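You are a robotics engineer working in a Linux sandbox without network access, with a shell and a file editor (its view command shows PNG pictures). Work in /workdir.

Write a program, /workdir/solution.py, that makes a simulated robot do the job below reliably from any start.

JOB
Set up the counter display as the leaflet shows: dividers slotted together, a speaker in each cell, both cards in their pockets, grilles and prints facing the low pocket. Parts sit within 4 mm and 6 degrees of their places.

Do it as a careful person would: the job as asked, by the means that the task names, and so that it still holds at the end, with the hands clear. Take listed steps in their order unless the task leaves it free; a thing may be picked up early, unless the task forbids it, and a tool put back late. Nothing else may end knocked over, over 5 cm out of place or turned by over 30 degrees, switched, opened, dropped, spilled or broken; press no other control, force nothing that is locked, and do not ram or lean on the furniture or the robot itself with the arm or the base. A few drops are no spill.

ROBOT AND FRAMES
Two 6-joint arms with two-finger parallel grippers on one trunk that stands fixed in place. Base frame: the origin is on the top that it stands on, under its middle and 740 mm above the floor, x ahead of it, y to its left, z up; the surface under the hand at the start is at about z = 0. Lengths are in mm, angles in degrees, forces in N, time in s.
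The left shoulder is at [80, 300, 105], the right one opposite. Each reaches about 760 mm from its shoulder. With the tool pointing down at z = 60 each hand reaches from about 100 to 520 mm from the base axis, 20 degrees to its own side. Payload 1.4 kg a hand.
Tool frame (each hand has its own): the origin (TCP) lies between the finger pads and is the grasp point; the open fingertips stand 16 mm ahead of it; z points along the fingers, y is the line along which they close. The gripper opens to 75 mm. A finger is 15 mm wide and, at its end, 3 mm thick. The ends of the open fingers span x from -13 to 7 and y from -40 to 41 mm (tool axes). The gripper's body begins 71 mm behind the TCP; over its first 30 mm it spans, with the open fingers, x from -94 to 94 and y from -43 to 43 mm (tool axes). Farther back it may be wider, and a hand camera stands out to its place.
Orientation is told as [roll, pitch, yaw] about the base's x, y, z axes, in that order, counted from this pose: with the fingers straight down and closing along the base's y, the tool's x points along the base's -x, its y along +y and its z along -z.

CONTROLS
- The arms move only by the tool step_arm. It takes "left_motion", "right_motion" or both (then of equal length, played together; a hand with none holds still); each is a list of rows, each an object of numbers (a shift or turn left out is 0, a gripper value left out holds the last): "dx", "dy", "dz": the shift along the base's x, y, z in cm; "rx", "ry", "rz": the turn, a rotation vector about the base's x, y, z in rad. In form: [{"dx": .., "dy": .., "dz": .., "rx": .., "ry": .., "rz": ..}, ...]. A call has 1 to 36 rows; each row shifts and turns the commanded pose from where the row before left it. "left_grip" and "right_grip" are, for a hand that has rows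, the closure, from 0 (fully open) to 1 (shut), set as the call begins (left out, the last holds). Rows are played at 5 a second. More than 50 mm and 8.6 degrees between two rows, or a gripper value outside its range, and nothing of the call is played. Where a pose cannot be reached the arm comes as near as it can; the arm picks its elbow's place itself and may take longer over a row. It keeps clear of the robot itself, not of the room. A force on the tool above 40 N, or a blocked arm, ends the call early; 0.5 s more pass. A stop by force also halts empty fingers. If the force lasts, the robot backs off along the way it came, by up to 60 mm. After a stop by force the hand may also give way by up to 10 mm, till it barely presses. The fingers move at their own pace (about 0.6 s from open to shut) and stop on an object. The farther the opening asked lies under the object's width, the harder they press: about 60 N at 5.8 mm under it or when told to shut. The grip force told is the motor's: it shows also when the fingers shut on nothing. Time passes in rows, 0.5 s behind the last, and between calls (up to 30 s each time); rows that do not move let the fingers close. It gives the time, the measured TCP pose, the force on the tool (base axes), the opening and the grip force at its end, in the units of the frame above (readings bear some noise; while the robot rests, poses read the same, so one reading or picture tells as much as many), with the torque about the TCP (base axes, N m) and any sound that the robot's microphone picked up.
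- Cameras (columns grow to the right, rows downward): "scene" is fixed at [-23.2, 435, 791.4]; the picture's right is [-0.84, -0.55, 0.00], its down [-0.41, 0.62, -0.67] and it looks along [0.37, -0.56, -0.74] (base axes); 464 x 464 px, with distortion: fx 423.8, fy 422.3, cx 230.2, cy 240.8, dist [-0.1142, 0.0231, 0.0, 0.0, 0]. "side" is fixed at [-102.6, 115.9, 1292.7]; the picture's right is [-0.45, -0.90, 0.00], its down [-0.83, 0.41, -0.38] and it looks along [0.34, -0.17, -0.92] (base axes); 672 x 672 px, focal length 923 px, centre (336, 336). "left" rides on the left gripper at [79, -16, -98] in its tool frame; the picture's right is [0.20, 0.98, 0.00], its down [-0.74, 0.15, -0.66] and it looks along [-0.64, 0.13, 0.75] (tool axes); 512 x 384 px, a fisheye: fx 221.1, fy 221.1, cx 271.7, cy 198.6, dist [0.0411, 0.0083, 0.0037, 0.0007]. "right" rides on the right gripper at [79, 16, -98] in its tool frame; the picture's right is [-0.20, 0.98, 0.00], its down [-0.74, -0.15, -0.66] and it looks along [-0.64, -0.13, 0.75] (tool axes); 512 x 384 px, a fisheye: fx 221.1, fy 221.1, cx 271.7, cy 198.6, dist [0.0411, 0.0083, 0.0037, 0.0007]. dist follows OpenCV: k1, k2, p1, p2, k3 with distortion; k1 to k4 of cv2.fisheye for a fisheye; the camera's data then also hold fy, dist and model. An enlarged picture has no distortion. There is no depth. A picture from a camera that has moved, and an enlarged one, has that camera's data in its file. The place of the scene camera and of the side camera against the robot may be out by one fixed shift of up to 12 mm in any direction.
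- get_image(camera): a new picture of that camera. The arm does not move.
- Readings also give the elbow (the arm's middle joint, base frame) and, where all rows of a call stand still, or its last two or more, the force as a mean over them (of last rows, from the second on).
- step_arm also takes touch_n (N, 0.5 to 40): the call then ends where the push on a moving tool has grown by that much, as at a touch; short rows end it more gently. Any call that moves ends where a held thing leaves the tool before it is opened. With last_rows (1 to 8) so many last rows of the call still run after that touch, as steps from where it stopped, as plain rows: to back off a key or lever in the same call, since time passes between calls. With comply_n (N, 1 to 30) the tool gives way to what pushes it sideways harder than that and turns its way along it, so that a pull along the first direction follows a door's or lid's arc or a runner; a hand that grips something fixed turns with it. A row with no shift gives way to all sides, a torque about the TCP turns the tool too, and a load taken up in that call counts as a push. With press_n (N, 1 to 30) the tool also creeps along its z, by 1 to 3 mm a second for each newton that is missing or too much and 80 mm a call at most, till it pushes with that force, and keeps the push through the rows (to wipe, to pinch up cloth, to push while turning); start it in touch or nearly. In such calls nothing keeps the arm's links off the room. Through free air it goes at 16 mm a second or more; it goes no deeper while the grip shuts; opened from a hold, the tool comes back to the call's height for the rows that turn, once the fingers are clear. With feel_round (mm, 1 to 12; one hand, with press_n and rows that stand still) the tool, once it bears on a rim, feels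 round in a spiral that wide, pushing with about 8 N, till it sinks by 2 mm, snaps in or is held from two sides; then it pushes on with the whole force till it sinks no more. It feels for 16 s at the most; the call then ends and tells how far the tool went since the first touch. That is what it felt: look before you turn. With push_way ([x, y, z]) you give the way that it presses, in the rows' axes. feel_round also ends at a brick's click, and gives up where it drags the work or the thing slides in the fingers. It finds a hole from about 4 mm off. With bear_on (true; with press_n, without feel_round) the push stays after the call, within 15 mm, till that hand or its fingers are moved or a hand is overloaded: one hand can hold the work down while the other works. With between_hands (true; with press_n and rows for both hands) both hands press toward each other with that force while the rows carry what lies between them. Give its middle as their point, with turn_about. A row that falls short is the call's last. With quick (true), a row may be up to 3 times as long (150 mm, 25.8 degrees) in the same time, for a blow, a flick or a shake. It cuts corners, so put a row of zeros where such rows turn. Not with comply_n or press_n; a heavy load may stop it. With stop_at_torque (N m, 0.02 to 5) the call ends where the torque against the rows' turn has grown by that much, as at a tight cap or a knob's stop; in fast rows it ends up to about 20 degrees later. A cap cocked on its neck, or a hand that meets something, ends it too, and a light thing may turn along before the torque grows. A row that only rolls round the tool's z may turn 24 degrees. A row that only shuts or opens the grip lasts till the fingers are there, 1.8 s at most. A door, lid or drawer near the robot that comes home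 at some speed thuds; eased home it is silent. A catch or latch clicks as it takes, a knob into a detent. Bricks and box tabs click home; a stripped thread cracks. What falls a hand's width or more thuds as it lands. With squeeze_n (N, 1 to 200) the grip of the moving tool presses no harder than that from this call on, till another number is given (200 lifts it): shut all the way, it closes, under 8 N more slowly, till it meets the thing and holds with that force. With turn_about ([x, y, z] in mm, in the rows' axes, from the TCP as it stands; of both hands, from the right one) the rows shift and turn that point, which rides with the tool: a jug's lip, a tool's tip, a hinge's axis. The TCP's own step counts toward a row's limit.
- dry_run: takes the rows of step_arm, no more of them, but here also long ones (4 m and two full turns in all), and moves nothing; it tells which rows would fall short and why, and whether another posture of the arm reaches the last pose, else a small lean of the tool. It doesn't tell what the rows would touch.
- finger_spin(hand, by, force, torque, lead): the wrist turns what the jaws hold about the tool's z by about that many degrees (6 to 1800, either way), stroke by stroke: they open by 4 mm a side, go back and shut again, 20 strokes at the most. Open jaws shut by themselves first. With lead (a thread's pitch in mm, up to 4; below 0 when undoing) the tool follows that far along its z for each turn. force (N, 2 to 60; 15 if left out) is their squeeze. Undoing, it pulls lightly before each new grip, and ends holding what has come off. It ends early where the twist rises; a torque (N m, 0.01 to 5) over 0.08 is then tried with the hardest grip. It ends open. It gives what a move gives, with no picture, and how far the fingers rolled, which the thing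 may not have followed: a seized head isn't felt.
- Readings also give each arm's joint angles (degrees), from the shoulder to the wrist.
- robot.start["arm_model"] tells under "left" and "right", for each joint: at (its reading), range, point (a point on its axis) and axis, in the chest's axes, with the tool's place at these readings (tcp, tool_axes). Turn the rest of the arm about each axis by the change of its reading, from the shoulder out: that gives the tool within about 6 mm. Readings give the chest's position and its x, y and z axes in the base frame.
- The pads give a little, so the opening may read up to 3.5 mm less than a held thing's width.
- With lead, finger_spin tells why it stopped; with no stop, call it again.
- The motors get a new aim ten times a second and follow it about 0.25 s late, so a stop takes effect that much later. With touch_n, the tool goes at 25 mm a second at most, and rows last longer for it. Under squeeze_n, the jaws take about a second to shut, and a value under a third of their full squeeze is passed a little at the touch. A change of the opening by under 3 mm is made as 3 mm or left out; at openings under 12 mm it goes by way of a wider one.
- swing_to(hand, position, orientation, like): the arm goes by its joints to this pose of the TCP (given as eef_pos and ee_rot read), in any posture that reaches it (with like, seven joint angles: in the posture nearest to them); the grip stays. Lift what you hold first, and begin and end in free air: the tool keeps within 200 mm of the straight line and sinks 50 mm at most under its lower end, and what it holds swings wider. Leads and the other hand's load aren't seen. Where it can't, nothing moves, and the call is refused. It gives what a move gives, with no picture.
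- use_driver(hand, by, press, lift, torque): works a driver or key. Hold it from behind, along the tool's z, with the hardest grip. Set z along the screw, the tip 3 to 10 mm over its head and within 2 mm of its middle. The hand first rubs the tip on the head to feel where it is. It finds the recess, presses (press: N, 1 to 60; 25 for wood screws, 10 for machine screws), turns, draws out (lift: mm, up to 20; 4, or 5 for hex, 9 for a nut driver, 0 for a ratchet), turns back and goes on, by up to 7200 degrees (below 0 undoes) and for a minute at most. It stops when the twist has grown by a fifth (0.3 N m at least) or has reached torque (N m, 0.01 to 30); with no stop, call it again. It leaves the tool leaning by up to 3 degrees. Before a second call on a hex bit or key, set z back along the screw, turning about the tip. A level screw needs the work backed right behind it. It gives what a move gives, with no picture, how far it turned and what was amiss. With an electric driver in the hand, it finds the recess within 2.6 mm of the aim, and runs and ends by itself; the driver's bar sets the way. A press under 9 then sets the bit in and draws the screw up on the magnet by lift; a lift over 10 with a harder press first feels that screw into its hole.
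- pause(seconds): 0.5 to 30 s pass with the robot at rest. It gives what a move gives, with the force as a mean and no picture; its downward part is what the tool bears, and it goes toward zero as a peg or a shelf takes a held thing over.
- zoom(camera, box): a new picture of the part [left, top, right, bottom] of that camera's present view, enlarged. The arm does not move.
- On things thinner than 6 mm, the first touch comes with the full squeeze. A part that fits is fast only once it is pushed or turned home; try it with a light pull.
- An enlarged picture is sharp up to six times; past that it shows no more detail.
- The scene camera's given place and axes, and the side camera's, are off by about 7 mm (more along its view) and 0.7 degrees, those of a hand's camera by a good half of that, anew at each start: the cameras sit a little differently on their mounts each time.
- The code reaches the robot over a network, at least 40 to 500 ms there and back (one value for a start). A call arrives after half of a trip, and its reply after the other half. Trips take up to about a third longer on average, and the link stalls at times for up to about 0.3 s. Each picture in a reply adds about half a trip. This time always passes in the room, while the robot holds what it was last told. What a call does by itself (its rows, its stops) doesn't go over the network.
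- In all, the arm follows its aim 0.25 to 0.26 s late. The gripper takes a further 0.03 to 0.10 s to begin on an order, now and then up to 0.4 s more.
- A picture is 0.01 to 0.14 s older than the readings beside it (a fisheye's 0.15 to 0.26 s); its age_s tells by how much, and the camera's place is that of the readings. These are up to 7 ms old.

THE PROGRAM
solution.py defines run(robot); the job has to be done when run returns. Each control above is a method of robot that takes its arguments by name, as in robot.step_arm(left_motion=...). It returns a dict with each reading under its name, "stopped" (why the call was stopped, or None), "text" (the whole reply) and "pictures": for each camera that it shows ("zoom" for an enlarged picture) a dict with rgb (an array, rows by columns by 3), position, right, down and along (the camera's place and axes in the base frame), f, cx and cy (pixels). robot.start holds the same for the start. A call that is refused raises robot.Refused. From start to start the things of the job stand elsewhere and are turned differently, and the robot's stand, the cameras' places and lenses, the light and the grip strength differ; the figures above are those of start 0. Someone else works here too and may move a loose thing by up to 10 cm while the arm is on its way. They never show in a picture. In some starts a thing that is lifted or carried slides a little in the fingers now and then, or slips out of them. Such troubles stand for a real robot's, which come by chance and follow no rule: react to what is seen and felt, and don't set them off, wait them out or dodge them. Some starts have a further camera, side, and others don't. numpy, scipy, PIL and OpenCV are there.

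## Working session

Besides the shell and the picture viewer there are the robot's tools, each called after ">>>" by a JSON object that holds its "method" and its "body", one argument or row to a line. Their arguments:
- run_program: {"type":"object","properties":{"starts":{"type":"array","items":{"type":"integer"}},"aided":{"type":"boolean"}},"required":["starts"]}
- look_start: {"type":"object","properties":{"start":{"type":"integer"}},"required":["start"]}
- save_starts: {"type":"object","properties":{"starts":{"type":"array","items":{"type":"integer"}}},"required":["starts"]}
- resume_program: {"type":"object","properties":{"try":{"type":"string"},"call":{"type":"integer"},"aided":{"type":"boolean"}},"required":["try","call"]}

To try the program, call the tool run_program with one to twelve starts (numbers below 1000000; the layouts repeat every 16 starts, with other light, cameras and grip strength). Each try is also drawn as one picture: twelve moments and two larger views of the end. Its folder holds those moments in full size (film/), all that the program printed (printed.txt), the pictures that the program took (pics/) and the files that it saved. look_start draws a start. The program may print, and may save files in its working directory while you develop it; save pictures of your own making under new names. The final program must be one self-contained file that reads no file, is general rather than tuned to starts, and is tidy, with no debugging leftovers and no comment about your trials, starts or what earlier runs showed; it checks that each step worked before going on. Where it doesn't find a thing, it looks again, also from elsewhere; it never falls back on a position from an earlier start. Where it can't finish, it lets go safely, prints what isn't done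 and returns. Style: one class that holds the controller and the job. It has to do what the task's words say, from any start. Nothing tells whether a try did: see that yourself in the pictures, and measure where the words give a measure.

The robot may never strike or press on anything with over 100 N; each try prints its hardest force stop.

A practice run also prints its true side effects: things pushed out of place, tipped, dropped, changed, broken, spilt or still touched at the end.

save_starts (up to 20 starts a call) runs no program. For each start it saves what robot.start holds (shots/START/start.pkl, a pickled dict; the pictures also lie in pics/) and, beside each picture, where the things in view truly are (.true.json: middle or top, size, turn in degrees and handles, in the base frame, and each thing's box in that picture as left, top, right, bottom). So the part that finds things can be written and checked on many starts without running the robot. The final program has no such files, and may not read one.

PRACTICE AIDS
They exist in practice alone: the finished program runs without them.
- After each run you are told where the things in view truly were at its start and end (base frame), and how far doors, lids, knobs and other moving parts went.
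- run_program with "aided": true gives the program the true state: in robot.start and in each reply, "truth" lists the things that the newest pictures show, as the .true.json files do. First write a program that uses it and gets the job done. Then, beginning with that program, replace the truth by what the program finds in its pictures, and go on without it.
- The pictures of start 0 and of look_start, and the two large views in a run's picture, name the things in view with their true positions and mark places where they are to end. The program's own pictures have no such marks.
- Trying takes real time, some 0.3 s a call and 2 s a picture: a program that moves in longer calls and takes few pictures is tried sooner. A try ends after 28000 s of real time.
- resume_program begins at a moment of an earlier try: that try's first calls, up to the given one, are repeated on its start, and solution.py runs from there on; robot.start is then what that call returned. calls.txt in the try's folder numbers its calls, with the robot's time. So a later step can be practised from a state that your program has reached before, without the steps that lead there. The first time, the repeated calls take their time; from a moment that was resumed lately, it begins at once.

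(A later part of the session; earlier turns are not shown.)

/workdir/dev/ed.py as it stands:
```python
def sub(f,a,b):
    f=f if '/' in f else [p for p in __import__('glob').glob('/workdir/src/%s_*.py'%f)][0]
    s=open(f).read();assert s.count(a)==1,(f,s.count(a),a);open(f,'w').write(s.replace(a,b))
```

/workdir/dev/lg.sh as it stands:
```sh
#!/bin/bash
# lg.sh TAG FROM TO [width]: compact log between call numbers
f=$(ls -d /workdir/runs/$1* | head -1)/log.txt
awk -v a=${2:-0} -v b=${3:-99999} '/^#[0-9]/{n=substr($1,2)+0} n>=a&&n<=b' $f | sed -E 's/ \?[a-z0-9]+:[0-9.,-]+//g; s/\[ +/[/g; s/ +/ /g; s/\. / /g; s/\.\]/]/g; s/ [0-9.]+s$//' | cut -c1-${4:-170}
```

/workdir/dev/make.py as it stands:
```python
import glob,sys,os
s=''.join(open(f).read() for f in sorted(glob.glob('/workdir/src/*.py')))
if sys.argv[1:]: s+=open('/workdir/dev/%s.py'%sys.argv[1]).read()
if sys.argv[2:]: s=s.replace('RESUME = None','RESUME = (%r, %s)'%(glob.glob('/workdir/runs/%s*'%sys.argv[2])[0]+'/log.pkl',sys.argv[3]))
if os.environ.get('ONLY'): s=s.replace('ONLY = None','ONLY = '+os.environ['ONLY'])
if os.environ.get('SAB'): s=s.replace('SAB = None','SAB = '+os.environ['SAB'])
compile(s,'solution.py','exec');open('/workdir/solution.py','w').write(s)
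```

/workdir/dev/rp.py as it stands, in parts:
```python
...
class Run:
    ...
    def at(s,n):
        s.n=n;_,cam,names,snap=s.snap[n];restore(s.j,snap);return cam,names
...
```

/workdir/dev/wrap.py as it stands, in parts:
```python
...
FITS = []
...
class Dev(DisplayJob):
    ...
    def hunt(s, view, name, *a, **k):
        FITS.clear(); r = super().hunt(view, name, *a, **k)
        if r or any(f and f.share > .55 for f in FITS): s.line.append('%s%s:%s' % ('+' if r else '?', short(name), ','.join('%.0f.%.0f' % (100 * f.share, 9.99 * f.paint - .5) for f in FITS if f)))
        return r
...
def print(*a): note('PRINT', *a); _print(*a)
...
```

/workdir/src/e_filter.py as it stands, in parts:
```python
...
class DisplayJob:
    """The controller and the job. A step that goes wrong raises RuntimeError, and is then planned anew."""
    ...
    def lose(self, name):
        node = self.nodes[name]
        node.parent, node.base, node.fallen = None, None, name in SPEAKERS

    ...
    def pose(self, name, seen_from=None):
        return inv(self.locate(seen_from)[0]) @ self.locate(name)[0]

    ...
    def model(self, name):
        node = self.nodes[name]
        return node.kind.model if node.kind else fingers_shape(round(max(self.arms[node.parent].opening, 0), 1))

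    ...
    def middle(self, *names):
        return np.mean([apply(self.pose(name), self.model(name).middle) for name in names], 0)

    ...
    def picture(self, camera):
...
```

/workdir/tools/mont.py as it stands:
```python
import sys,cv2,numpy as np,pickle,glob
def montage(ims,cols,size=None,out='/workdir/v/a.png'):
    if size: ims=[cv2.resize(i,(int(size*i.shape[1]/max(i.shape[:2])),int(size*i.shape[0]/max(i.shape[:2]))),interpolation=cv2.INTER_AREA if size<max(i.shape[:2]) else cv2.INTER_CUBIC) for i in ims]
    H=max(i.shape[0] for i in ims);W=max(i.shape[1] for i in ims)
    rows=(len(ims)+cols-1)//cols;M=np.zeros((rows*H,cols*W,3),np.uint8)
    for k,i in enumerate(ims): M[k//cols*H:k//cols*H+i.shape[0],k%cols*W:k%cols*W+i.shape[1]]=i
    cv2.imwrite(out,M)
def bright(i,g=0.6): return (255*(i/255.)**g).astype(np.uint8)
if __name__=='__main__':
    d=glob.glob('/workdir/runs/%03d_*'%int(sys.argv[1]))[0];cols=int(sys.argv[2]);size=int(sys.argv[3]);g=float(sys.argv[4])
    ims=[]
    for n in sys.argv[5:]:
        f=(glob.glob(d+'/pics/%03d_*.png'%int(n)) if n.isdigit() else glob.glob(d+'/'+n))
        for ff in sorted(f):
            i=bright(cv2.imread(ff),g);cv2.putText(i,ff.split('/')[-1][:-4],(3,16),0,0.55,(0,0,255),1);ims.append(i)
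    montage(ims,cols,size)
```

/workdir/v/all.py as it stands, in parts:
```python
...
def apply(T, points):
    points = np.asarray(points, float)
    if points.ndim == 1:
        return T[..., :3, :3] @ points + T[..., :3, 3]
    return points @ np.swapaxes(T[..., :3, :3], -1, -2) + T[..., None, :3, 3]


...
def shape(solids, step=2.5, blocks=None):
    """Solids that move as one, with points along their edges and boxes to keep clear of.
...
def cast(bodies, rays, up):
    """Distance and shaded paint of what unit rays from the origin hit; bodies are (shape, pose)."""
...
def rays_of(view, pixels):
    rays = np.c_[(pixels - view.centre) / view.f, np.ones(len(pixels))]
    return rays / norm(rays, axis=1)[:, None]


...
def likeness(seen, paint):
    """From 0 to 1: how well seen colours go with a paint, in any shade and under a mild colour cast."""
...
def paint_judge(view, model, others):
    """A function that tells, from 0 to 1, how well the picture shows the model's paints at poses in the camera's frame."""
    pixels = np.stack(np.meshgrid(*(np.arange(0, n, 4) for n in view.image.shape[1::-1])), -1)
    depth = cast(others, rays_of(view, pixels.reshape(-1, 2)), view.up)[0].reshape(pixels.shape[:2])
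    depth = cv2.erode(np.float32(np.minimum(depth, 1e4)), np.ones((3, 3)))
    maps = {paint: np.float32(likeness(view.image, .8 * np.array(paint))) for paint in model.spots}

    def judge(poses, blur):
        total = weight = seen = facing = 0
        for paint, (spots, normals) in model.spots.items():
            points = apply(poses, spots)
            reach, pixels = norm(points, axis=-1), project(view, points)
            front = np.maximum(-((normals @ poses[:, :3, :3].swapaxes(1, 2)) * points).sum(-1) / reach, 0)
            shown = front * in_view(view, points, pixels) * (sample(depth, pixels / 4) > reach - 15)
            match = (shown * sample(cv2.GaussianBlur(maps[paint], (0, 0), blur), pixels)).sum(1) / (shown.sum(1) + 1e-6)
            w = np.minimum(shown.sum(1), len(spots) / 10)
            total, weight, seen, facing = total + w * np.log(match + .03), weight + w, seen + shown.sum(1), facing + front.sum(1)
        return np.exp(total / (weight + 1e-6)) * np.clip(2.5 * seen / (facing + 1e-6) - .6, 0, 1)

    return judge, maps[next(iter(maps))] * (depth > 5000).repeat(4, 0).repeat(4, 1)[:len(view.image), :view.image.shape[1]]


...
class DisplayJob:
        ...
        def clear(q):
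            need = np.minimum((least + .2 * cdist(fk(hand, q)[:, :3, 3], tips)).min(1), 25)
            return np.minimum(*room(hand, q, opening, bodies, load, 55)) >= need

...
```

```bash
cd /workdir; bash dev/lg.sh 031_start119 236 330 200 | head -120
```

```text
#236 look left yel1:97.9,97.9/266
#237 l to [399 88 76] miss [0.3 -0.2 2.6] 0.4 F [0 0 2] 
#238 look left yel1:77.9,77.9/216
#239 l to [402 85 47] miss [-0.1 -1 0.8] 0.3 F [-1 -1 2] 
#240 l grip 0 -> 65.5 60.3
#241 l to [401 86 118] miss [-0.8 0.1 -3.7] 1.0 F [-8 5 -4] 
#242 look left yel1:79.9,78.9,78.9/175
#242 STAGE
plan yellow speaker 1 None
plan yellow speaker 1 ('6.0', 'left', 256, 'stop')
#243 l to [249 72 122] miss [-1 -1.6 0.5] 0.6 F [4 -2 0] 
#244 look left tra:82.8,85.9/199 yel1:83.9,83.9/172 yel2:93.9,96.9/43
#245 l to [249 74 53] miss [-0.1 1.1 -1.1] 0.3 F [1 0 -1] 
#246 l to [249 75 47] miss [-1.4 1.4 5.3] 0.5 F [1 -0 5] contact
#247 l grip 86.0 -> 75.0 0.0
#248 l to [250 82 118] miss [1 -0.1 4 ] 0.4 F [-1 -0 -2] 
#248 STAGE
plan yellow speaker 1 ('1.3', 'right', 66, 'direct')
plan blue speaker 2 None
#249 l to [265 375 242] miss [-1.4 0.7 1.9] 0.8 F [2 0 -1] 
#251 r to [240 70 114] miss [0.5 0.7 0.2] 0.2 F [0 -4 -1] 
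#252 look right tra:82.8,76.8/322 yel1:98.9/149
#253 r to [244 71 79] miss [-0.2 -0.7 0.7] 0.1 F [-1 -0 2] 
#254 look right yel1:97.9/154
#255 r to [247 70 53] miss [0.1 -2 -1 ] 0.4 F [-1 -0 -0] 
#256 r grip 0 -> 53.5 60.5
#257 r to [247 70 122] miss [0.4 -0.9 -7.5] 1.4 F [-1 -3 -4] 
#258 look right yel1:86.9,86.9/140
#258 STAGE
plan yellow speaker 1 ('1.5', 'right', 256, 'direct')
#259 r to [236 -133 142] miss [1.3 0.3 1.9] 1.0 F [1 2 -0] 
PRINT Trouble: SABOTAGE.
#260 RECOVER
#261 r grip 0 -> 0.0 42.8
#262 r grip 58.0 -> 58.5 0.1
#263 r to [203 -95 240] miss [0.1 0.2 5 ] 0.3 F [2 2 2] 
#264 look right tra:81.6,81.6/437 !lon:34.7,46.7,54.7/128 !sho1:9.5,25.6,33.5/77 !sho2:54.8,44.9,56.8/24 red1:96.9,95.9/111 red2:95.9,95.9/147(21) !yel1:16.-25/152 +yel1:97.3,88.6,93.2,64.3,48.-0,73.2
#265 r to [370 -280 133] miss [-1.9 0.8 -0.1] 0.4 F [2 1 2] 
 watch right ['yellow speaker 1']
#266 look right !yel1:46.-16,61.-12/168
#267 l to [382 -166 143] miss [-1.9 -1.1 2 ] 0.4 F [-5 4 -1] 
 watch left ['yellow speaker 1']
#268 look left !yel1:37.-17,31.-17/131
#268 STAGE
plan yellow speaker 1 None
plan blue speaker 2 None
plan yellow speaker 1 ('12.7', 'right', 166, 'stop')
plan blue speaker 2 ('6.1', 'left', 188, 'stop')
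#269 r to [269 -377 239] miss [1.7 -1.2 -1.3] 0.4 F [-2 2 -4] 
#270 l to [509 172 111] miss [0.4 -0.6 -2.9] 0.6 F [5 -2 1] 
#271 look left blu2:93.9,93.9/198(17)
#272 l to [518 170 81] miss [1.3 -1.1 3.9] 0.8 F [-0 -0 1] 
#273 look left blu2:92.9,92.9/178
#274 l to [523 169 52] miss [-0.1 -0.6 -1.4] 0.5 F [0 0 1] 
#275 l grip 0 -> 65.5 59.9
PRINT Trouble: the left arm was stopped: stopped in row 7 (left hand): the held thing left the tool; the commanded pose is now the measured one.
#276 RECOVER
#277 l grip 0 -> 0.0 41.6
#278 l grip 70.0 -> 70.0 0.0
#279 l to [266 377 240] miss [0.5 1.1 -0.5] 0.4 F [2 -1 1] 
#280 r to [204 -93 234] miss [0.3 2.2 -1.2] 0.7 F [-0 -2 -1] 
#281 look right tra:81.6,81.6/440 !lon:23.7,32.6,51.7/69 !sho1:14.5,21.6,28.6/78 !sho2:57.8,54.9,51.9/28 red1:98.9/104 red2:93.9,95.9/152 !yel1:72.6,93.6/43 !yel2:47.3,48.3,48.3/173 blu1:72.8,75.8,76.
#282 r to [393 -302 209] miss [-0.3 -1.2 0 ] 0.3 F [-4 2 -2] 
 watch right ['yellow speaker 1']
#283 look right !yel1:38.-14,51.-13/165
#284 l to [354 -147 163] miss [-0.9 -2.9 1.1] 0.4 F [-7 8 -4] 
 watch left ['yellow speaker 1']
#285 look left !yel1:40.-16,83.-12/184
#285 STAGE
plan yellow speaker 1 None
plan blue speaker 2 None
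plan yellow speaker 1 ('12.6', 'right', 166, 'stop')
plan blue speaker 2 ('9.3', 'left', 226, 'stop')
#286 r to [266 -375 241] miss [-1.1 0.7 0.9] 0.3 F [1 1 1] 
#287 l to [489 179 111] miss [-0.1 2.5 0.1] 0.5 F [3 -1 1] 
#288 look left blu2:95.9,95.9/205
#289 l to [505 174 77] miss [-0.2 -0.1 -0.1] 0.3 F [0 -1 2] 
#290 look left blu2:95.9,92.9/187
#291 l to [514 170 54] miss [-2.3 -0.9 -0.8] 0.2 F [-3 1 2] 
#292 l grip 0 -> 65.5 60.1
#293 l to [511 170 121] miss [-2.9 1.3 -7.7] 1.5 F [1 -1 -3] 
#294 look left blu2:92.8,93.8/173
#294 STAGE
plan blue speaker 2 None
plan blue speaker 2 ('6.3', 'left', 256, 'stop')
#295 l to [241 72 132] miss [0.8 0.7 2.1] 0.4 F [2 -0 -1] 
#296 look left tra:81.9,81.9/261 red1:91.9,95.9/55(17) yel2:89.9,100.9/65(26) blu2:88.8,88.8/173
#297 l to [238 73 60] miss [-1 2.5 -2 ] 1.0 F [1 1 -0] 
#298 l to [240 70 55] miss [1 -0.4 4.6] 0.5 F [-1 -1 7] contact
#299 l grip 86.0 -> 75.0 0.0
#300 l to [213 68 115] miss [3.6 -2.2 3.7] 1.2 F [0 2 -2] 
#300 STAGE
plan yellow speaker 1 None
plan blue speaker 2 ('0.9', 'right', 188, 'direct')
#301 l to [267 376 244] miss [0.6 0.9 3.4] 1.3 F [2 -1 -0] 
#302 r to [230 69 116] miss [0.4 -1.6 2.3] 0.2 F [-2 -4 -1] 
#303 look right !tra:68.8,69.8/589 !lon:0.4,0.4/37 red1:96.9,97.8/78 !red2:4.8,30.8,30.8/24 yel2:100.9/62 blu1:100.8/42 blu2:95.9,94.9/209
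#304 r to [242 69 76] miss [0.7 -1.6 -1.1] 0.2 F [-2 0 2] 
#305 look right blu2:96.9,96.9/183
#306 r to [248 70 53] miss [0.3 -0.5 -0.2] 0.2 F [0 1 2] 
#307 r grip 0 -> 65.5 59.4
#308 r to [248 70 124] miss [-0.3 0.1 -4 ] 0.7 F [-1 -4 -2] 
#309 look right blu2:94.9,93.9/159
#309 STAGE
plan blue speaker 2 ('0.8', 'right', 256, 'direct')
#310 r to [300 -174 139] miss [-0.9 -1.1 -0.3] 0.6 F [0 -1 -1] 
#311 look right tra:85.7,86.7/404 !lon:55.4,59.6,62.6/73 !sho1:48.8,55.8,51.9/54 !sho2:15.7,32.6,40.6/71 red1:89.6,91.6/92 red2:67.4,72.3,68.4/49 !yel2:80.-4,90.-4/93 blu1:45.9,93.9/33(50) blu2:84.9,8
#312 r to [300 -171 87] miss [0.3 1 -0.7] 0.2 F [0 -0 1] 
#313 r to [301 -170 86] miss [-0.7 -0.2 -2 ] 0.5 F [0 -1 -1] 
#314 look right tra:82.5,82.5/340 blu2:87.9,96.9/164
 feet x 0.5 y -0.9 -0.8 z 30.2..31.0
#315 r to [302 -169 79] miss [1 0.8 3.4] 0.7 F [2 1 4] contact
 feet x 0.8 y 1.6 1.7 z 22.7..23.7
#316 r to [299 -170 76] miss [-0.5 1 -0.3] 0.6 F [2 1 -1] contact
#317 look right tra:82.7,82.7/337 blu2:73.9,74.9,73.9/147
 feet x -1.7 y -0.2 -0.3 z 20.3..20.8
#318 r to [301 -168 68] miss [0.7 0.6 15.8] 1.0 F [2 -2 13] contact
#319 look right tra:83.7,82.7/316 blu2:86.9,85.9/111
 feet x 1.1 y 2.4 2.0 z 12.2..13.4
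#320 r to [302 -169 67] miss [1.6 0.2 5.9] 1.1 F [6 -2 4] contact
```

```bash
cd /workdir; export OMP_NUM_THREADS=1; rm -f v/a.png; python3 dev/rp.py 031_start119 3 420 264 266 268 281 311 317; ls runs/031_start119 | head; grep -n "#264 look" runs/031_start119/log.txt
```

```text
#264 look right tra:81.6,81.6/437 !lon:34.7,46.7,54.7/128 !sho1:9.5,25.6,33.5/77 !sho2:54.8,44.9,56.8/24 red1:96.9,95.9/111 red2:95.9,95.9/147(21) !yel1:16.-25/152 +yel1:97.3,88.6,93.2,64.3,48.-0,73.2,81.-9,84.-9,84.-9,96.-11,61.-17,35.-18,35.-14,99.6,76.-10,70.-9,62.-13,74.5,65.2,69.5,67.2,67.2,34.
#266 look right !yel1:46.-16,61.-12/168 ?yel1:68.-2,68.-1,63.5,55.-7,60.-8,72.-8,60.3,54.3,89.5,54.-4,21.-3,96.4,73.0,38.1,85.1,67.-3,33.5,68.-2,73.5,39.0,55.-7,51.-8,54.-11,19.5,47.-13,27.-14,35.-24,31.-22,38.0,24.-3,61.-13,83.-11,46.-13,52.-3,49.-5,53.-2,32.-16,52.-7,51.-7,51.-8,55.-8,61.4,47.-5,5
#268 look left !yel1:37.-17,31.-17/131 ?yel1:44.-7,51.-8,49.-8,18.-5,44.-7,50.-8,50.-8,50.-15,80.-12,57.-12,70.-3,63.3,70.4,55.-8,51.-9,43.-10,49.-5,64.-12,56.-13,77.-3,51.3,85.3,61.-6,69.-6,80.-9,36.-16,44.-1,53.-2,67.-11,59.-12,63.-12,71.-15,73.-17,21.-11,40.-11,41.-11,45.-11,47.-9,72.-8,50.-9,25.
#281 look right tra:81.6,81.6/440 !lon:23.7,32.6,51.7/69 !sho1:14.5,21.6,28.6/78 !sho2:57.8,54.9,51.9/28 red1:98.9/104 red2:93.9,95.9/152 !yel1:72.6,93.6/43 ?yel1:86.5,52.-4,99.1,84.-13,63.-13,64.-13,67.-15,69.-14,67.-14,81.3,72.3,86.3,91.5,100.5,49.-13,69.-15,39.-11,78.4,86.3,72.3,95.5,94.-13,60.-1
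#311 look right tra:85.7,86.7/404 !lon:55.4,59.6,62.6/73 !sho1:48.8,55.8,51.9/54 !sho2:15.7,32.6,40.6/71 red1:89.6,91.6/92 red2:67.4,72.3,68.4/49 !yel2:80.-4,90.-4/93 blu1:45.9,93.9/33(50) blu2:84.9,87.9/137 1.0s
#317 look right tra:82.7,82.7/337 blu2:73.9,74.9,73.9/147 0.4s
calls.txt
film
film.png
log.pkl
log.txt
pics
printed.txt
solution.py
385:#264 look right tra:81.6,81.6/437 !lon:34.7,46.7,54.7/128 !sho1:9.5,25.6,33.5/77 !sho2:54.8,44.9,56.8/24 red1:96.9,95.9/111 red2:95.9,95.9/147(21) !yel1:16.-25/152 +yel1:97.3,88.6,93.2,64.3,48.-0,73.2,81.-9,84.-9,84.-9,96.-11,61.-17,35.-18,35.-14,99.6,76.-10,70.-9,62.-13,74.5,65.2,69.5,67.2,67.2,34.2,98.6,99.5,96.6,46.2,45.2,46.2,70.6,92.6,96.6,73.1,58.1,59.1,98.6,96.5,80.3,71.6,74.6,88.5,81.-4,71.-4,95.-4,86.6,98.6,81.4,97.6,92.6,70.6,73.6,48.4,88.7,76.2,72.1,95.1,97.6,95.5,83.7,77.6,78.6,77.3,72.3,53.1,73.4,98.6 !yel2:48.3,48.3,48.3/172 blu1:74.8,75.8,76.8/154 blu2:99.9/198 5.0s
```

View /workdir/v/a.png

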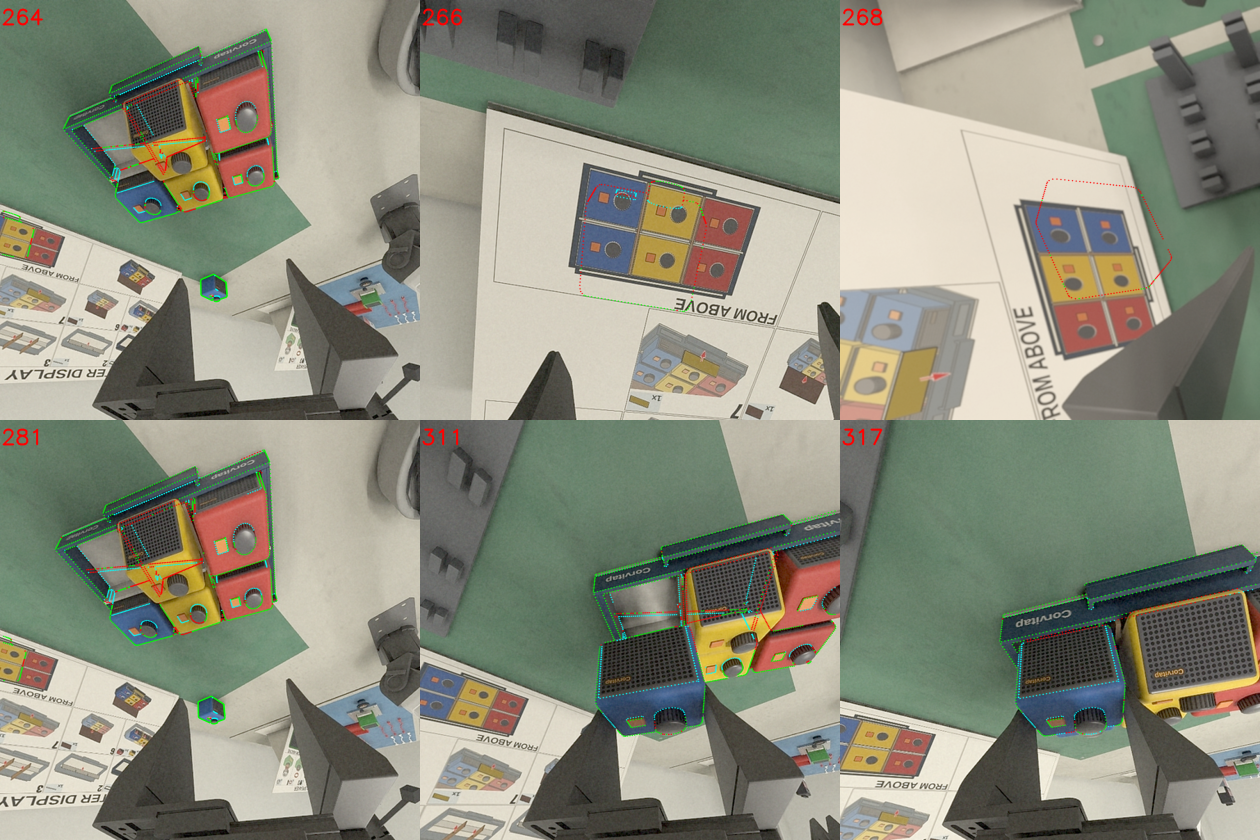

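```bash
cd /workdir; cat dev/t13.py; cat dev/rp.py | head -50
```

```text
import sys;A=sys.argv[1:];sys.argv=sys.argv[:1]
exec(open('/workdir/dev/rp.py').read())
R=Run(A[0]);j=R.j;_u=j.update;j.update=lambda v,n,f:(setattr(j,'lastf',f),_u(v,n,f));name=A[1]
for n in sorted(R.snap):
    if int(A[2])<=n<=int(A[3]):
        cam,_=R.at(n);j.line=[];t=time.time();v=j.picture(cam);j.lose(name);FITS.clear();r=DisplayJob.hunt(j,v,name)
        if r: f=[j.lastf];print(n,cam[:3],j.middle(name).round(0),j.pose(name)[2,:3].round(1),*('%.2f/%.2f'%(f.share,f.paint) for f in f),j.lastf.count,end='; ')
        else: print(n,cam[:3],'-',end='; ')
exec(open('/workdir/dev/lib.py').read())
exec(open('/workdir/dev/wrap.py').read().split('_print = print')[0])
class Run:
    def __init__(s,tag):
        s.dir=sorted(glob.glob('/workdir/runs/%s*'%tag))[0];vars(s).update(pickle.load(open(s.dir+'/log.pkl','rb')))
        s.call={c[0]:c for c in s.calls};s.snap={l[0]:l for l in s.looks};s.n=0;s.last=s.start;s.j=Dev(s)
        s.files=dict(zip([c[0] for c in s.calls if c[1]=='zoom'],sorted(glob.glob(s.dir+'/pics/*_zoom.png'),key=lambda f:int(f.split('/')[-1].split('_')[0]))))
    def zoom(s,**k):
        p=dict(s.call[s.n][4]['zoom']);p['rgb']=cv2.imread(s.files[s.n])[:,:,::-1];return {'pictures':{'zoom':p}}
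    def at(s,n):
        s.n=n;_,cam,names,snap=s.snap[n];restore(s.j,snap);return cam,names
    def redo(s,n):
        cam,names=s.at(n);LOG.clear();s.j.look(cam,names);return LOG[-1]
    def draw(s,n,names=None,redo=True,k=2,crop=None):
        cam,nm=s.at(n)
        if redo: print(s.redo(n)[:300])
        j=s.j;v=j.picture(cam);im=None
        for name in names or nm:
            if j.known(name): im=overlay(v,j.model(name),j.pose(name,v.camera),j.others(v,[name]),k,im,rad=14+k*2)
        if im is None: im=cv2.resize(bright(v.image[:,:,::-1],.6),None,fx=k,fy=k)
        if crop:
            p=project(v,apply(j.pose(crop,v.camera),j.model(crop).points))*k;c=(p.min(0)+p.max(0))/2;r=max(np.ptp(p,axis=0).max()*.6,30)
            im=cv2.getRectSubPix(im,(int(2*min(r,256*k)),)*2,tuple(np.clip(c,min(r,256*k),512*k-min(r,256*k)).astype(float)))
        im=np.ascontiguousarray(im);cv2.putText(im,str(n),(3,int(im.shape[0]/18)+3),0,im.shape[0]/600,(0,0,255),1+im.shape[0]//500);return im
if __name__=='__main__' and len(sys.argv)>3:
    R=Run(sys.argv[1]);ims=[]
    for a in sys.argv[4:]:
        n,*crop=a.split(':');nm={short(t):t for t in R.j.nodes}
        ims.append(R.draw(int(n.rstrip('p')),None,not n.endswith('p'),4 if crop else 2,nm[crop[0]] if crop else None))
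    montage(ims,int(sys.argv[2]),int(sys.argv[3]))
```

```bash
cd /workdir; export OMP_NUM_THREADS=1; cat > dev/t19.py <<'E'
import sys;A=sys.argv[1:];sys.argv=sys.argv[:1]
exec(open('/workdir/dev/rp.py').read())
R=Run(A[0]);j=R.j;name=A[1]
_search=search
def search(*a):
    r=_search(*a);print('   way',' '.join('%.2f%s'%(s,apply(T,(0,0,30)).round(0)) for s,T in r[:4]));return r
for n in map(int,A[2:]):
    cam,_=R.at(n);j.line=[];v=j.picture(cam);j.lose(name);FITS.clear();print(n,'tray',j.pose('tray')[:3,3].round(0));C=j.pose(v.camera);r=DisplayJob.hunt(j,v,name)
    print('  ',' '.join('%.2f/%.2f/%d%s'%(f.share,f.paint,f.count,apply(C@f.pose,(0,0,30)).round(0)) for f in FITS[:22] if f and f.share>.7))
    print('  =>',r and (r,j.middle(name).round(0)))
E
python3 dev/t19.py 031_start119 'yellow speaker 1' 264 281 311 | sed -E 's/\[ +/[/g; s/ +/ /g; s/\. / /g; s/\.\]/]/g'
```

```text
264 tray [258 -105 1]
 way 0.41[588 -258 30] 0.38[581 -259 30]
 way 0.41[581 -260 33] 0.41[585 -276 33] 0.39[592 -246 27] 0.38[551 -260 33]
 way 0.45[580 -244 37] 0.44[592 -242 39] 0.42[577 -275 37] 0.42[561 -244 42]
 way 0.41[510 -231 84] 0.39[493 -263 72] 0.38[498 -231 82] 0.38[539 -243 87]
 0.93/0.57/73[671 -276 -26] 0.88/0.61/50[669 -276 -25] 0.95/0.15/63[599 -263 12] 0.84/0.63/74[636 -272 -7] 0.86/-1.10/122[484 -216 84] 0.92/-1.05/71[491 -217 80] 0.95/-1.02/63[496 -218 77] 0.84/-0.89/88[477 -228 89] 0.91/0.50/45[616 -278 0] 0.98/-1.04/66[504 -219 76] 0.82/-0.84/110[533 -222 51] 0.81/-0.84/106[531 -222 52]
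 => (np.float64(0.8941176470588236), array([564., -258., 34]))
281 tray [257 -104 1]
 way 0.33[575 -245 30] 0.32[598 -247 30] 0.32[554 -243 30] 0.30[586 -253 30]
 way 0.37[593 -269 33] 0.37[545 -253 33] 0.34[581 -252 33] 0.34[567 -237 27]
 way 0.37[594 -268 33] 0.37[574 -237 45] 0.37[532 -233 39] 0.36[539 -252 49]
 way 0.32[497 -223 90] 0.32[517 -258 78] 0.31[466 -219 84] 0.31[471 -248 78]
 0.80/0.52/76[728 -277 -57] 0.79/0.57/100[726 -276 -55] 0.73/-1.03/66[540 -237 48] 0.70/-1.32/71[537 -226 50] 1.00/-0.16/31[634 -259 -19] 0.79/0.40/78[611 -271 9] 0.85/0.39/71[622 -272 2] 0.90/0.53/67[583 -258 24] 0.98/0.53/60[614 -264 9] 0.81/0.35/52[585 -268 25] 0.86/0.40/71[622 -272 3] 0.70/-1.59/107[548 -226 59] 0.94/-1.31/33[509 -227 73] 0.98/-1.47/105[581 -225 30]
 => 0
311 tray [257 -104 1]
 way 0.36[553 -280 30] 0.36[584 -260 30] 0.35[557 -266 30]
 way 0.40[610 -244 27] 0.39[612 -271 27] 0.37[597 -248 27] 0.35[583 -257 30]
 way 0.45[586 -273 39] 0.42[571 -246 37] 0.40[551 -272 27] 0.40[612 -271 27]
 way 0.44[488 -270 84] 0.41[509 -272 72] 0.40[466 -271 82] 0.39[440 -287 94]
 0.78/-0.83/154[589 -260 23] 0.71/-0.77/156[592 -260 23] 0.76/-0.82/129[590 -262 23] 0.74/-1.04/122[558 -270 37] 0.79/-1.03/131[551 -269 40] 0.74/-1.04/123[554 -269 39] 0.80/0.55/104[871 -232 -86] 0.81/0.68/106[925 -229 -112] 0.81/0.68/106[924 -229 -112] 0.80/-1.61/35[618 -269 41] 0.80/-1.58/56[619 -265 38] 0.82/-1.63/80[632 -260 38] 0.80/-0.83/110[758 -253 -37] 0.94/0.57/62[895 -233 -98] 0.76/-1.05/59[536 -273 48] 1.00/-1.07/38[524 -274 55] 0.78/0.58/137[876 -231 -90]
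 => 0
```

```bash
cd /workdir; export OMP_NUM_THREADS=1; sed -n 1,227p src/b_shapes.py
```

```text
# ---------------------------------------------------------------- solid models

def solid(points, paint):
    """A convex solid with its planes, edges and triangles."""
    points = np.array(points, float)
    hull = ConvexHull(points)
    normals = hull.equations[:, :3]
    edges = [(*points[np.delete(hull.simplices[i], k)], normals[i], normals[j])
             for i, row in enumerate(hull.neighbors) for k, j in enumerate(row)
             if i < j and normals[i] @ normals[j] < .9995]
    planes = np.unique(hull.equations.round(5), axis=0)
    return Rec(points=points, paint=paint, normals=planes[:, :3], offsets=-planes[:, 3], edges=edges,
               triangles=points[hull.simplices], facing=normals, lo=points.min(0), hi=points.max(0))


def box(x, y, z, paint):
    return solid(list(itertools.product(x, y, z)), paint)


def rounded(x, y, z, radius, paint):
    a, b = np.radians(np.meshgrid([0, 30, 60, 90], [0, 30, 60, 90])).reshape(2, -1)
    octant = np.unique(np.round([np.cos(a) * np.cos(b), np.sin(a) * np.cos(b), np.sin(b)], 6).T, axis=0)
    corners = zip(itertools.product(x, y, z), itertools.product((-1, 1), repeat=3))
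    return solid(np.vstack([np.array(c) + (octant - 1) * radius * s for c, s in corners]), paint)


def buried(solids, points):
    return np.any([(points @ s.normals.T <= s.offsets).all(1) for s in solids], 0)


def spots_on(solids, paint, count=40):
    """Points strewn over the open faces of one paint, with their normals."""
    rng = np.random.default_rng(0)
    triangles, facing = (np.vstack([getattr(s, k) for s in solids if s.paint == paint]) for k in ('triangles', 'facing'))
    area = norm(np.cross(triangles[:, 1] - triangles[:, 0], triangles[:, 2] - triangles[:, 0]), axis=1)
    i = rng.choice(len(area), 20 * count, p=area / area.sum())
    points = np.einsum('nk,nki->ni', rng.dirichlet([1, 1, 1], len(i)), triangles[i])
    free = ~np.any([buried(solids, points + d * facing[i]) for d in (.05, 3, 6)], 0)
    return points[free][:count], facing[i][free][:count]


def shape(solids, step=2.5, blocks=None):
    """Solids that move as one, with points along their edges and boxes to keep clear of.

    The first solid's paint is the one to look out for.
    """
    rows = []
    for part in solids:
        for a, b, n1, n2 in part.edges:
            length = norm(b - a)
            count = int(length / step + .6)
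            rows += [(a + (b - a) * (k + .5) / count, (b - a) / length, n1, n2) for k in range(count)]
    points, along, n1, n2 = np.array(rows).transpose(1, 0, 2)
    one, two = (buried(solids, points + .04 * (n1 - n2) * s) for s in (1, -1))
    i = ~(one & two)
    blocks = np.array(blocks or [(s.lo, s.hi) for s in solids], float)
    lo, hi = blocks[:, 0].min(0), blocks[:, 1].max(0)
    paints = list(dict.fromkeys(s.paint for s in solids if s.paint is not UNKNOWN))
    return Rec(solids=solids, points=points[i], along=along[i], n1=n1[i], n2=n2[i], seam=(one != two)[i],
               spots={p: spots_on(solids, p, 80 if p == paints[0] else 30) for p in paints},
               blocks=blocks, lo=lo, hi=hi, middle=(lo + hi) / 2)


def cast(bodies, rays, up):
    """Distance and shaded paint of what unit rays from the origin hit; bodies are (shape, pose)."""
    near, colour = np.full(len(rays), np.inf), np.full((len(rays), 3), np.nan)
    for model, T in bodies:
        origin, local = inv(T)[:3, 3], rays @ T[:3, :3]
        for part in model.solids:
            middle, radius = (part.lo + part.hi) / 2 - origin, norm(part.hi - part.lo) / 2
            i = np.flatnonzero(local @ middle > (np.sqrt(middle @ middle - radius ** 2) if norm(middle) > radius else -np.inf))
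            if len(i):
                slope = part.normals @ local[i].T + 1e-12
                t = (part.offsets - part.normals @ origin)[:, None] / slope
                enters = np.where(slope < 0, t, -np.inf)
                enter = enters.max(0)
                hit = (enter < np.where(slope > 0, t, np.inf).min(0)) & (enter > 0) & (enter < near[i])
                light = .52 + .48 * np.maximum(part.normals[enters[:, hit].argmax(0)] @ (up @ T[:3, :3]), 0)
                near[i[hit]], colour[i[hit]] = enter[hit], light[:, None] * part.paint
    return near, colour


def distance_to(model, points):
    """Signed distance of points to the model's blocks."""
    gap = np.maximum(model.blocks[:, 0] - points[..., None, :], points[..., None, :] - model.blocks[:, 1])
    return (norm(np.maximum(gap, 0), axis=-1) + np.minimum(gap.max(-1), 0)).min(-1)


# ---------------------------------------------------------------- the things of the job

NAVY, WHITE, GREY, SLATE, BLACK = (36, 54, 80), (205, 203, 194), (80, 79, 75), (62, 64, 66), (52, 55, 57)
BROWN, ORANGE, GOLD, AMBER = (175, 135, 90), (215, 92, 14), (175, 145, 35), (215, 115, 45)
PAINTS = {'red': (175, 45, 38), 'yellow': (205, 160, 20), 'blue': (40, 80, 160)}
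UNKNOWN = (np.nan,) * 3
FLOOR, BODY_MIDDLE = 4., 29.5


def tray_shape():
    """Its front, with the low pocket, is at -y. So are the grilles and the prints of the other things."""
    parts = [box((-113.5, 113.5), (-61.1, -58.1), (4, 30), NAVY), box((-113.5, 113.5), (58.1, 61.1), (4, 42), NAVY),
             box((-113.5, 113.5), (-61.1, 61.1), (0, 4), WHITE)]
    for s in (-1, 1):
        parts.append(box((s * 110.6, s * 113.5), (-58.1, 58.1), (4, 30), NAVY))
        parts += [box((s * 106.15, s * 110.6), (t * 2.1, t * 58.1), (4, 30), NAVY) for t in (-1, 1)]
    for t, half, top in ((1, 101.7, 42), (-1, 46.7, 18)):
        parts.append(box((-half - 3, half + 3), (t * 65.25, t * 68.25), (0, top), NAVY))
        parts.append(box((-half, half), (t * 61.1, t * 65.25), (0, 4), NAVY))
        parts += [box((s * half, s * (half + 3)), (t * 61.1, t * 65.25), (0, top), NAVY) for s in (-1, 1)]
    return shape(parts)


def divider_shape(half, slots, upwards, paint):
    """A strip with slots through half of its height; their mouths are chamfered."""
    outlines = [[(-half, 0), (half, 0), (-half, 15), (half, 15)]]
    for a, b in zip((-half,) + slots, slots + (half,)):
        outlines.append([(x + s * (abs(x) < half) * d, z) for x, s in ((a, 1), (b, -1)) for d, z in ((1.9, 15), (1.9, 26), (3.8, 30))])
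    return shape([solid([(x, y, z if upwards else 30 - z) for x, z in o for y in (-1.5, 1.5)], paint) for o in outlines],
                 2., [((-half, -1.5, 0), (half, 1.5, 30))])


def card_shape(half, bands):
    """A white card, printed on its front in bands of (bottom, top, paint)."""
    top = max(b[1] for b in bands)
    prints = [box((-half, half), (-1.5, -1.4), (lo, hi), paint) for lo, hi, paint in bands]
    return shape(prints + [box((-half, half), (-1.4, 1.5), (0, top), WHITE)], 2., [((-half, -1.5, 0), (half, 1.5, top))])


def speaker_shape(paint):
    knob = [(-9.25 + r * np.cos(a), r * np.sin(a), z) for a in np.radians(np.arange(0, 360, 22.5))
            for r, z in ((10.2, 56.9), (10.2, 65.5), (9.65, 66.45), (8.7, 67))]
    return shape([rounded((-33, 33), (-26, 27), (2.1, 56.9), 4.6, paint), solid(knob, SLATE),
                  box((7.9, 18.9), (-5, 5.9), (56.9, 58.6), AMBER),
                  *(box((-29, 29), y, (6.85, 52.9), coat) for y, coat in (((-27, -26.9), BLACK), ((-26.9, -26), UNKNOWN)))],
                 2., [((-33, -27, 0), (33, 27, 56.9)), ((-19.5, -10.2, 56.9), (19, 10.2, 67))])


def rack_shape():
    parts = [box((-131.8, 131.8), (-60, 60), (0, 6), SLATE)]
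    for y, top in ((-48, 17.7), (-16, 17.7), (16, 17.7), (48, 39.6)):
        parts += [box((x - 7.8, x + 7.8), (y + s * 1.95, y + s * 7.8), (6, top), SLATE) for x in (-95, -35, 35, 95) for s in (-1, 1)]
    return shape(parts, 3.)


def joined(bodies):
    return shape([solid(apply(T, s.points), s.paint) for model, T in bodies for s in model.solids], 3.)


# ---------------------------------------------------------------- the robot's own shape

TIP = 14.5
FINGER = np.array([(TIP, -6.5, 5.2, 0, 3), (-13.4, -30.5, 6.1, .9, 7.6), (-47.1, -59.7, 5.7, 2.9, 22.3), (-62, -94, 5.7, 4, 26)])
PALM = shape([box((-96, 8), (-66, 66), (-90, -54), UNKNOWN), box((-94, -10), (-34, 34), (-200, -90), UNKNOWN)], 50.,
             [((-96, -46, -90), (8, 46, -58)), ((-94, -34, -200), (-10, 34, -90)), ((-10, -32, -128), (102, 32, -88))])
LIMBS = {1: shape([box((-40, 40), (-45, 45), (-40, 300), UNKNOWN)], 50.),
         2: shape([box((-40, 280), (-42, 42), (-30, 100), UNKNOWN)], 50.),
         3: shape([box((-35, 102), (-42, 42), (-110, 35), UNKNOWN)], 50.)}
TRUNK = shape([box((-60, 60), (-60, 60), (0, 45), UNKNOWN), box((-45, 40), (-40, 40), (0, 700), UNKNOWN)]
              + [box((15, 108), (y - w, y + w), (0, top), UNKNOWN) for y in (-300, 300) for w, top in ((100, 20), (52, 145))], 50.)


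@functools.cache
def fingers_shape(opening):
    """FINGER lists sections across a finger: z, its back and front in x, its inner and outer face in y."""
    parts = []
    for s in (-1, 1):
        rings = [[(x, s * (opening / 2 + y), z) for x in (back, front) for y in (inner, outer)]
                 for z, back, front, inner, outer in FINGER]
        parts += [solid(a + b, GREY) for a, b in zip(rings, rings[1:])]
    return shape(parts, 2.)


@functools.cache
def finger_balls(opening):
    """Balls (x, y, z, radius) that fill the fingers, in the tool frame."""
    balls = []
    for z, count in ((13, 3), (9, 3), (5, 4), (0, 4), (-6, 4), (-13, 5), (-22, 5), (-33, 4), (-45, 4), (-56, 5)):
        back, front, inner, outer = (np.interp(-z, -FINGER[:, 0], FINGER[:, k]) for k in range(1, 5))
        r = (outer - inner) / 2
        balls += [(x, s * (opening / 2 + inner + r), z, r + max(0, -z) / 15)
                  for x in np.linspace(back + r, front - r, count) for s in (-1, 1)]
    return np.array(balls)


def palm_balls(hand):
    """Balls around the gripper's body and its camera, with room to spare."""
    plate = [(x, y, -75, 19) for x in (-84, -57, -30, -4) for y in (-33, -11, 11, 33)]
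    camera = [(85, 16 * SIDE[hand], -106, 24)] + [(x, x / 5 * SIDE[hand], -122 + x / 6, 13) for x in (5, 25, 45)]
    return np.array(plate + camera + [(-44, 0, z, 38) for z in (-105, -135, -165)] + [(-80, 0, -100, 24)], float)


LIMB_BALLS = {1: np.array([(0, 0, z, 45) for z in (150, 210, 264)], float),
              2: np.array([(x, 0, 60, 42) for x in (50, 100, 150, 200, 245)], float),
              3: np.array([(45, 0, -30, 42), (70, 0, -74, 44)], float)}


def arm_bodies(hand, q):
    """The shapes and poses of an arm, without its fingers."""
    frames = links(hand, q)
    return [(PALM, frames[-1])] + [(limb, frames[k]) for k, limb in LIMBS.items()]


def room(hand, q, opening, bodies, load=None, floor=0):
    """How far the fingers and the rest of an arm stay from the bodies, at each set of joint angles.

    `load` holds balls in the tool frame; they count with the rest.
    """
    frames, fingers = links(hand, q), finger_balls(round(opening))
    carried = np.vstack([fingers, palm_balls(hand)] + ([] if load is None else [load]))
    groups = [(frames[-1], carried)] + [(frames[k], balls) for k, balls in LIMB_BALLS.items()]
    centres = np.concatenate([apply(F, balls[:, :3]) for F, balls in groups], 1)
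    distance = centres[..., 2] - floor
    own = distance[:, :len(carried)]
    np.minimum(own, distance_to(LIMBS[1], apply(inv(frames[1]), centres[:, :len(carried)])), out=own)
    for model, T in bodies:
        local = apply(inv(T), centres.reshape(-1, 3)).reshape(centres.shape)
        near = ((local > model.lo - 75) & (local < model.hi + 75)).all(-1)
        distance[near] = np.minimum(distance[near], distance_to(model, local[near]))
    distance -= np.concatenate([balls[:, 3] for _, balls in groups])
    return distance[:, :len(fingers)].min(1), distance[:, len(fingers):].min(1)


def standoff(T):
    """Tool poses from which empty fingers come to T: backed off along the fingers, and above the speakers."""
    T = T @ shift(z=-45)
    return shift(z=np.maximum(100 - apply(T, (0, 0, TIP))[..., 2], 0)) @ T
```

```bash
cd /workdir; ls runs | tr '\n' ' '; nproc; grep -l SABOTAGE runs/*/log.txt | while read f; do echo $f $(grep -A1 SABOTAGE $f | grep -o '^#[0-9]*' | tr '\n' ' '); done
```

```text
002_start9 004_start9 005_start9 006_start3 007_start0 008_start0 009_start0 010_start0 011_start1 011_start3 012_start1 013_start1 014_start1 015_start1 016_start1 017_start0 018_start12 018_start2 018_start3 018_start4 019_start3 020_start3 020_start5 020_start6 020_start7 021_start5 022_start10 022_start11 022_start13 022_start14 022_start15 022_start16 022_start17 022_start8 022_start9 023_start8 024_start21 024_start25 024_start27 024_start28 024_start30 024_start8 025_start14 025_start25 025_start27 025_start9 026_start1 026_start12 026_start14 026_start4 027_start32 027_start34 027_start39 027_start40 027_start41 027_start44 027_start45 027_start51 028_start25 028_start34 028_start39 028_start5 029_start1 029_start12 029_start14 029_start4 030_start100 030_start101 030_start102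 030_start103 030_start104 030_start105 030_start106 030_start107 030_start108 030_start109 030_start110 030_start111 031_start113 031_start116 031_start119 031_start125 2
runs/026_start1/log.txt #24 #37
runs/026_start12/log.txt #25 #60
runs/026_start14/log.txt #24 #37
runs/026_start4/log.txt #24 #37
runs/029_start1/log.txt #24 #43
runs/029_start12/log.txt #24 #44
runs/029_start14/log.txt #24 #44
runs/029_start4/log.txt #24 #43
runs/031_start113/log.txt #152 #268
runs/031_start116/log.txt #160
runs/031_start119/log.txt #149 #260
runs/031_start125/log.txt #150 #251
```

```bash
cd /workdir; export OMP_NUM_THREADS=1; python3 - <<'E'
exec(open('dev/ed.py').read())
sub('c','''    depth = cast(others, rays_of(view, pixels.reshape(-1, 2)), view.up)[0].reshape(pixels.shape[:2])
    depth = cv2.erode(np.float32(np.minimum(depth, 1e4)), np.ones((3, 3)))
    maps = {paint: np.float32(likeness(view.image, .8 * np.array(paint))) for paint in model.spots}
''','''    depth, coats = cast(others, rays_of(view, pixels.reshape(-1, 2)), view.up)
    taken = np.isfinite(depth) & ~(likeness(coats, .8 * np.array(model.solids[0].paint)) < .02)
    taken = cv2.dilate(np.uint8(taken).reshape(pixels.shape[:2]), np.ones((3, 3)))
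    depth = cv2.erode(np.float32(np.minimum(depth, 1e4)).reshape(pixels.shape[:2]), np.ones((3, 3)))
    maps = {paint: np.float32(likeness(view.image, .8 * np.array(paint))) for paint in model.spots}
''')
sub('c','''maps[next(iter(maps))] * (depth > 5000).repeat(4, 0)''','''maps[next(iter(maps))] * (1 - taken).repeat(4, 0)''')
E
python3 dev/make.py wrap; cat dev/lib.py | head -20; python3 dev/t19.py 031_start119 'yellow speaker 1' 264 281 311 | sed -E 's/\[ +/[/g; s/ +/ /g; s/\. / /g; s/\.\]/]/g' | cut -c1-400
```

```text
import re,sys,pickle,glob,time,copy,json
sys.path.insert(0,'/workdir/tools')
exec(compile(''.join(open(_f).read() for _f in sorted(glob.glob('/workdir/src/*.py'))),'/workdir/v/all.py','exec'))
open('/workdir/v/all.py','w').write(''.join(open(_f).read() for _f in sorted(glob.glob('/workdir/src/*.py'))))
from mont import montage,bright
np.set_printoptions(precision=2,suppress=True,linewidth=170)
def overlay(v,model,T,others=(),k=2,im=None,col=(0,0,255),rad=20):
    e=outline(v,model,T,list(others))
    if im is None: im=cv2.resize(bright(v.image[:,:,::-1],.6),None,fx=k,fy=k,interpolation=cv2.INTER_CUBIC)
    if not len(e.pixels): return im
    o,m=candidates(v,e,3);ok=(m*(np.abs(o)<.8+.15*e.scale[:,None])).max(1)>.06
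    for p,s,g in zip(e.pixels,e.strong,ok): cv2.circle(im,tuple((((p+.5)*k-.5)*16).astype(int)),rad,((0,255,0) if g else col) if s else (255,255,0),-1,cv2.LINE_AA,4)
    return im
def plots(panels,W=1500,H=170,out='/workdir/v/a.png'):
    ims=[]
    for P in panels:
        im=np.full((H,W,3),255,np.uint8);lo=min(np.min(y) for y in P);hi=max(np.max(y) for y in P)+1e-6
        st=10**np.floor(np.log10((hi-lo)/2));st*=5 if (hi-lo)/st>12 else 1
        Y=lambda y:(H-8-(np.asarray(y)-lo)/(hi-lo)*(H-16))
        for g in np.arange(np.ceil(lo/st)*st,hi,st): cv2.line(im,(0,int(Y(g))),(W,int(Y(g))),(215,215,215));cv2.putText(im,'%g'%round(g,4),(0,int(Y(g))),0,.4,(0,0,0))
264 tray [258 -105 1]
 way 0.67[261 -115 30]
 way 0.72[267 -102 27] 0.66[261 -115 30] 0.62[250 -111 33] 0.61[251 -95 33]
 way 0.77[276 -105 49] 0.65[259 -95 33] 0.64[255 -99 44] 0.62[274 -105 27]
 way 0.55[231 -124 89] 0.54[244 -117 90] 0.52[227 -116 87] 0.52[234 -128 75]
 0.74/0.87/109[249 -119 48] 0.73/0.89/111[250 -119 46] 0.74/0.75/96[249 -114 49]
 => (np.float64(0.82), array([247., -125., 51]))
281 tray [257 -104 1]
 way 0.68[260 -114 30]
 way 0.74[272 -100 27] 0.69[256 -96 33] 0.68[261 -115 30] 0.63[244 -107 33]
 way 0.74[262 -107 39] 0.68[253 -95 33] 0.68[261 -114 30] 0.65[268 -110 49]
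 way 0.61[237 -97 78] 0.58[218 -119 78] 0.58[247 -111 90] 0.56[241 -115 94]
 0.71/0.85/105[250 -118 46] 0.71/0.88/118[249 -121 46] 0.71/0.76/97[252 -116 43] 0.72/0.84/107[249 -119 46] 0.79/1.00/123[247 -127 48] 0.79/1.00/127[247 -127 48] 0.70/0.84/105[250 -118 46] 0.80/0.99/92[246 -126 49] 0.82/0.56/33[272 -90 39] 0.90/-0.89/114[244 -130 49] 0.71/0.74/94[248 -121 47] 0.80/0.80/97[248 -126 44] 0.75/-1.03/137[245 -129 50]
 => (np.float64(0.8131868131868132), array([247., -125., 52]))
311 tray [257 -104 1]
 way 0.50[250 -104 30] 0.46[252 -105 30]
 way 0.62[266 -104 33] 0.55[239 -99 33] 0.52[254 -114 33] 0.51[256 -123 33]
 way 0.71[262 -86 45] 0.59[281 -123 44] 0.57[237 -88 42] 0.55[238 -101 33]
 way 0.59[252 -139 78] 0.51[261 -105 90] 0.50[276 -113 90] 0.47[252 -117 87]
 0.74/-1.43/104[239 -122 45]
 => (np.float64(0.9296875), array([243., -130., 52]))
```

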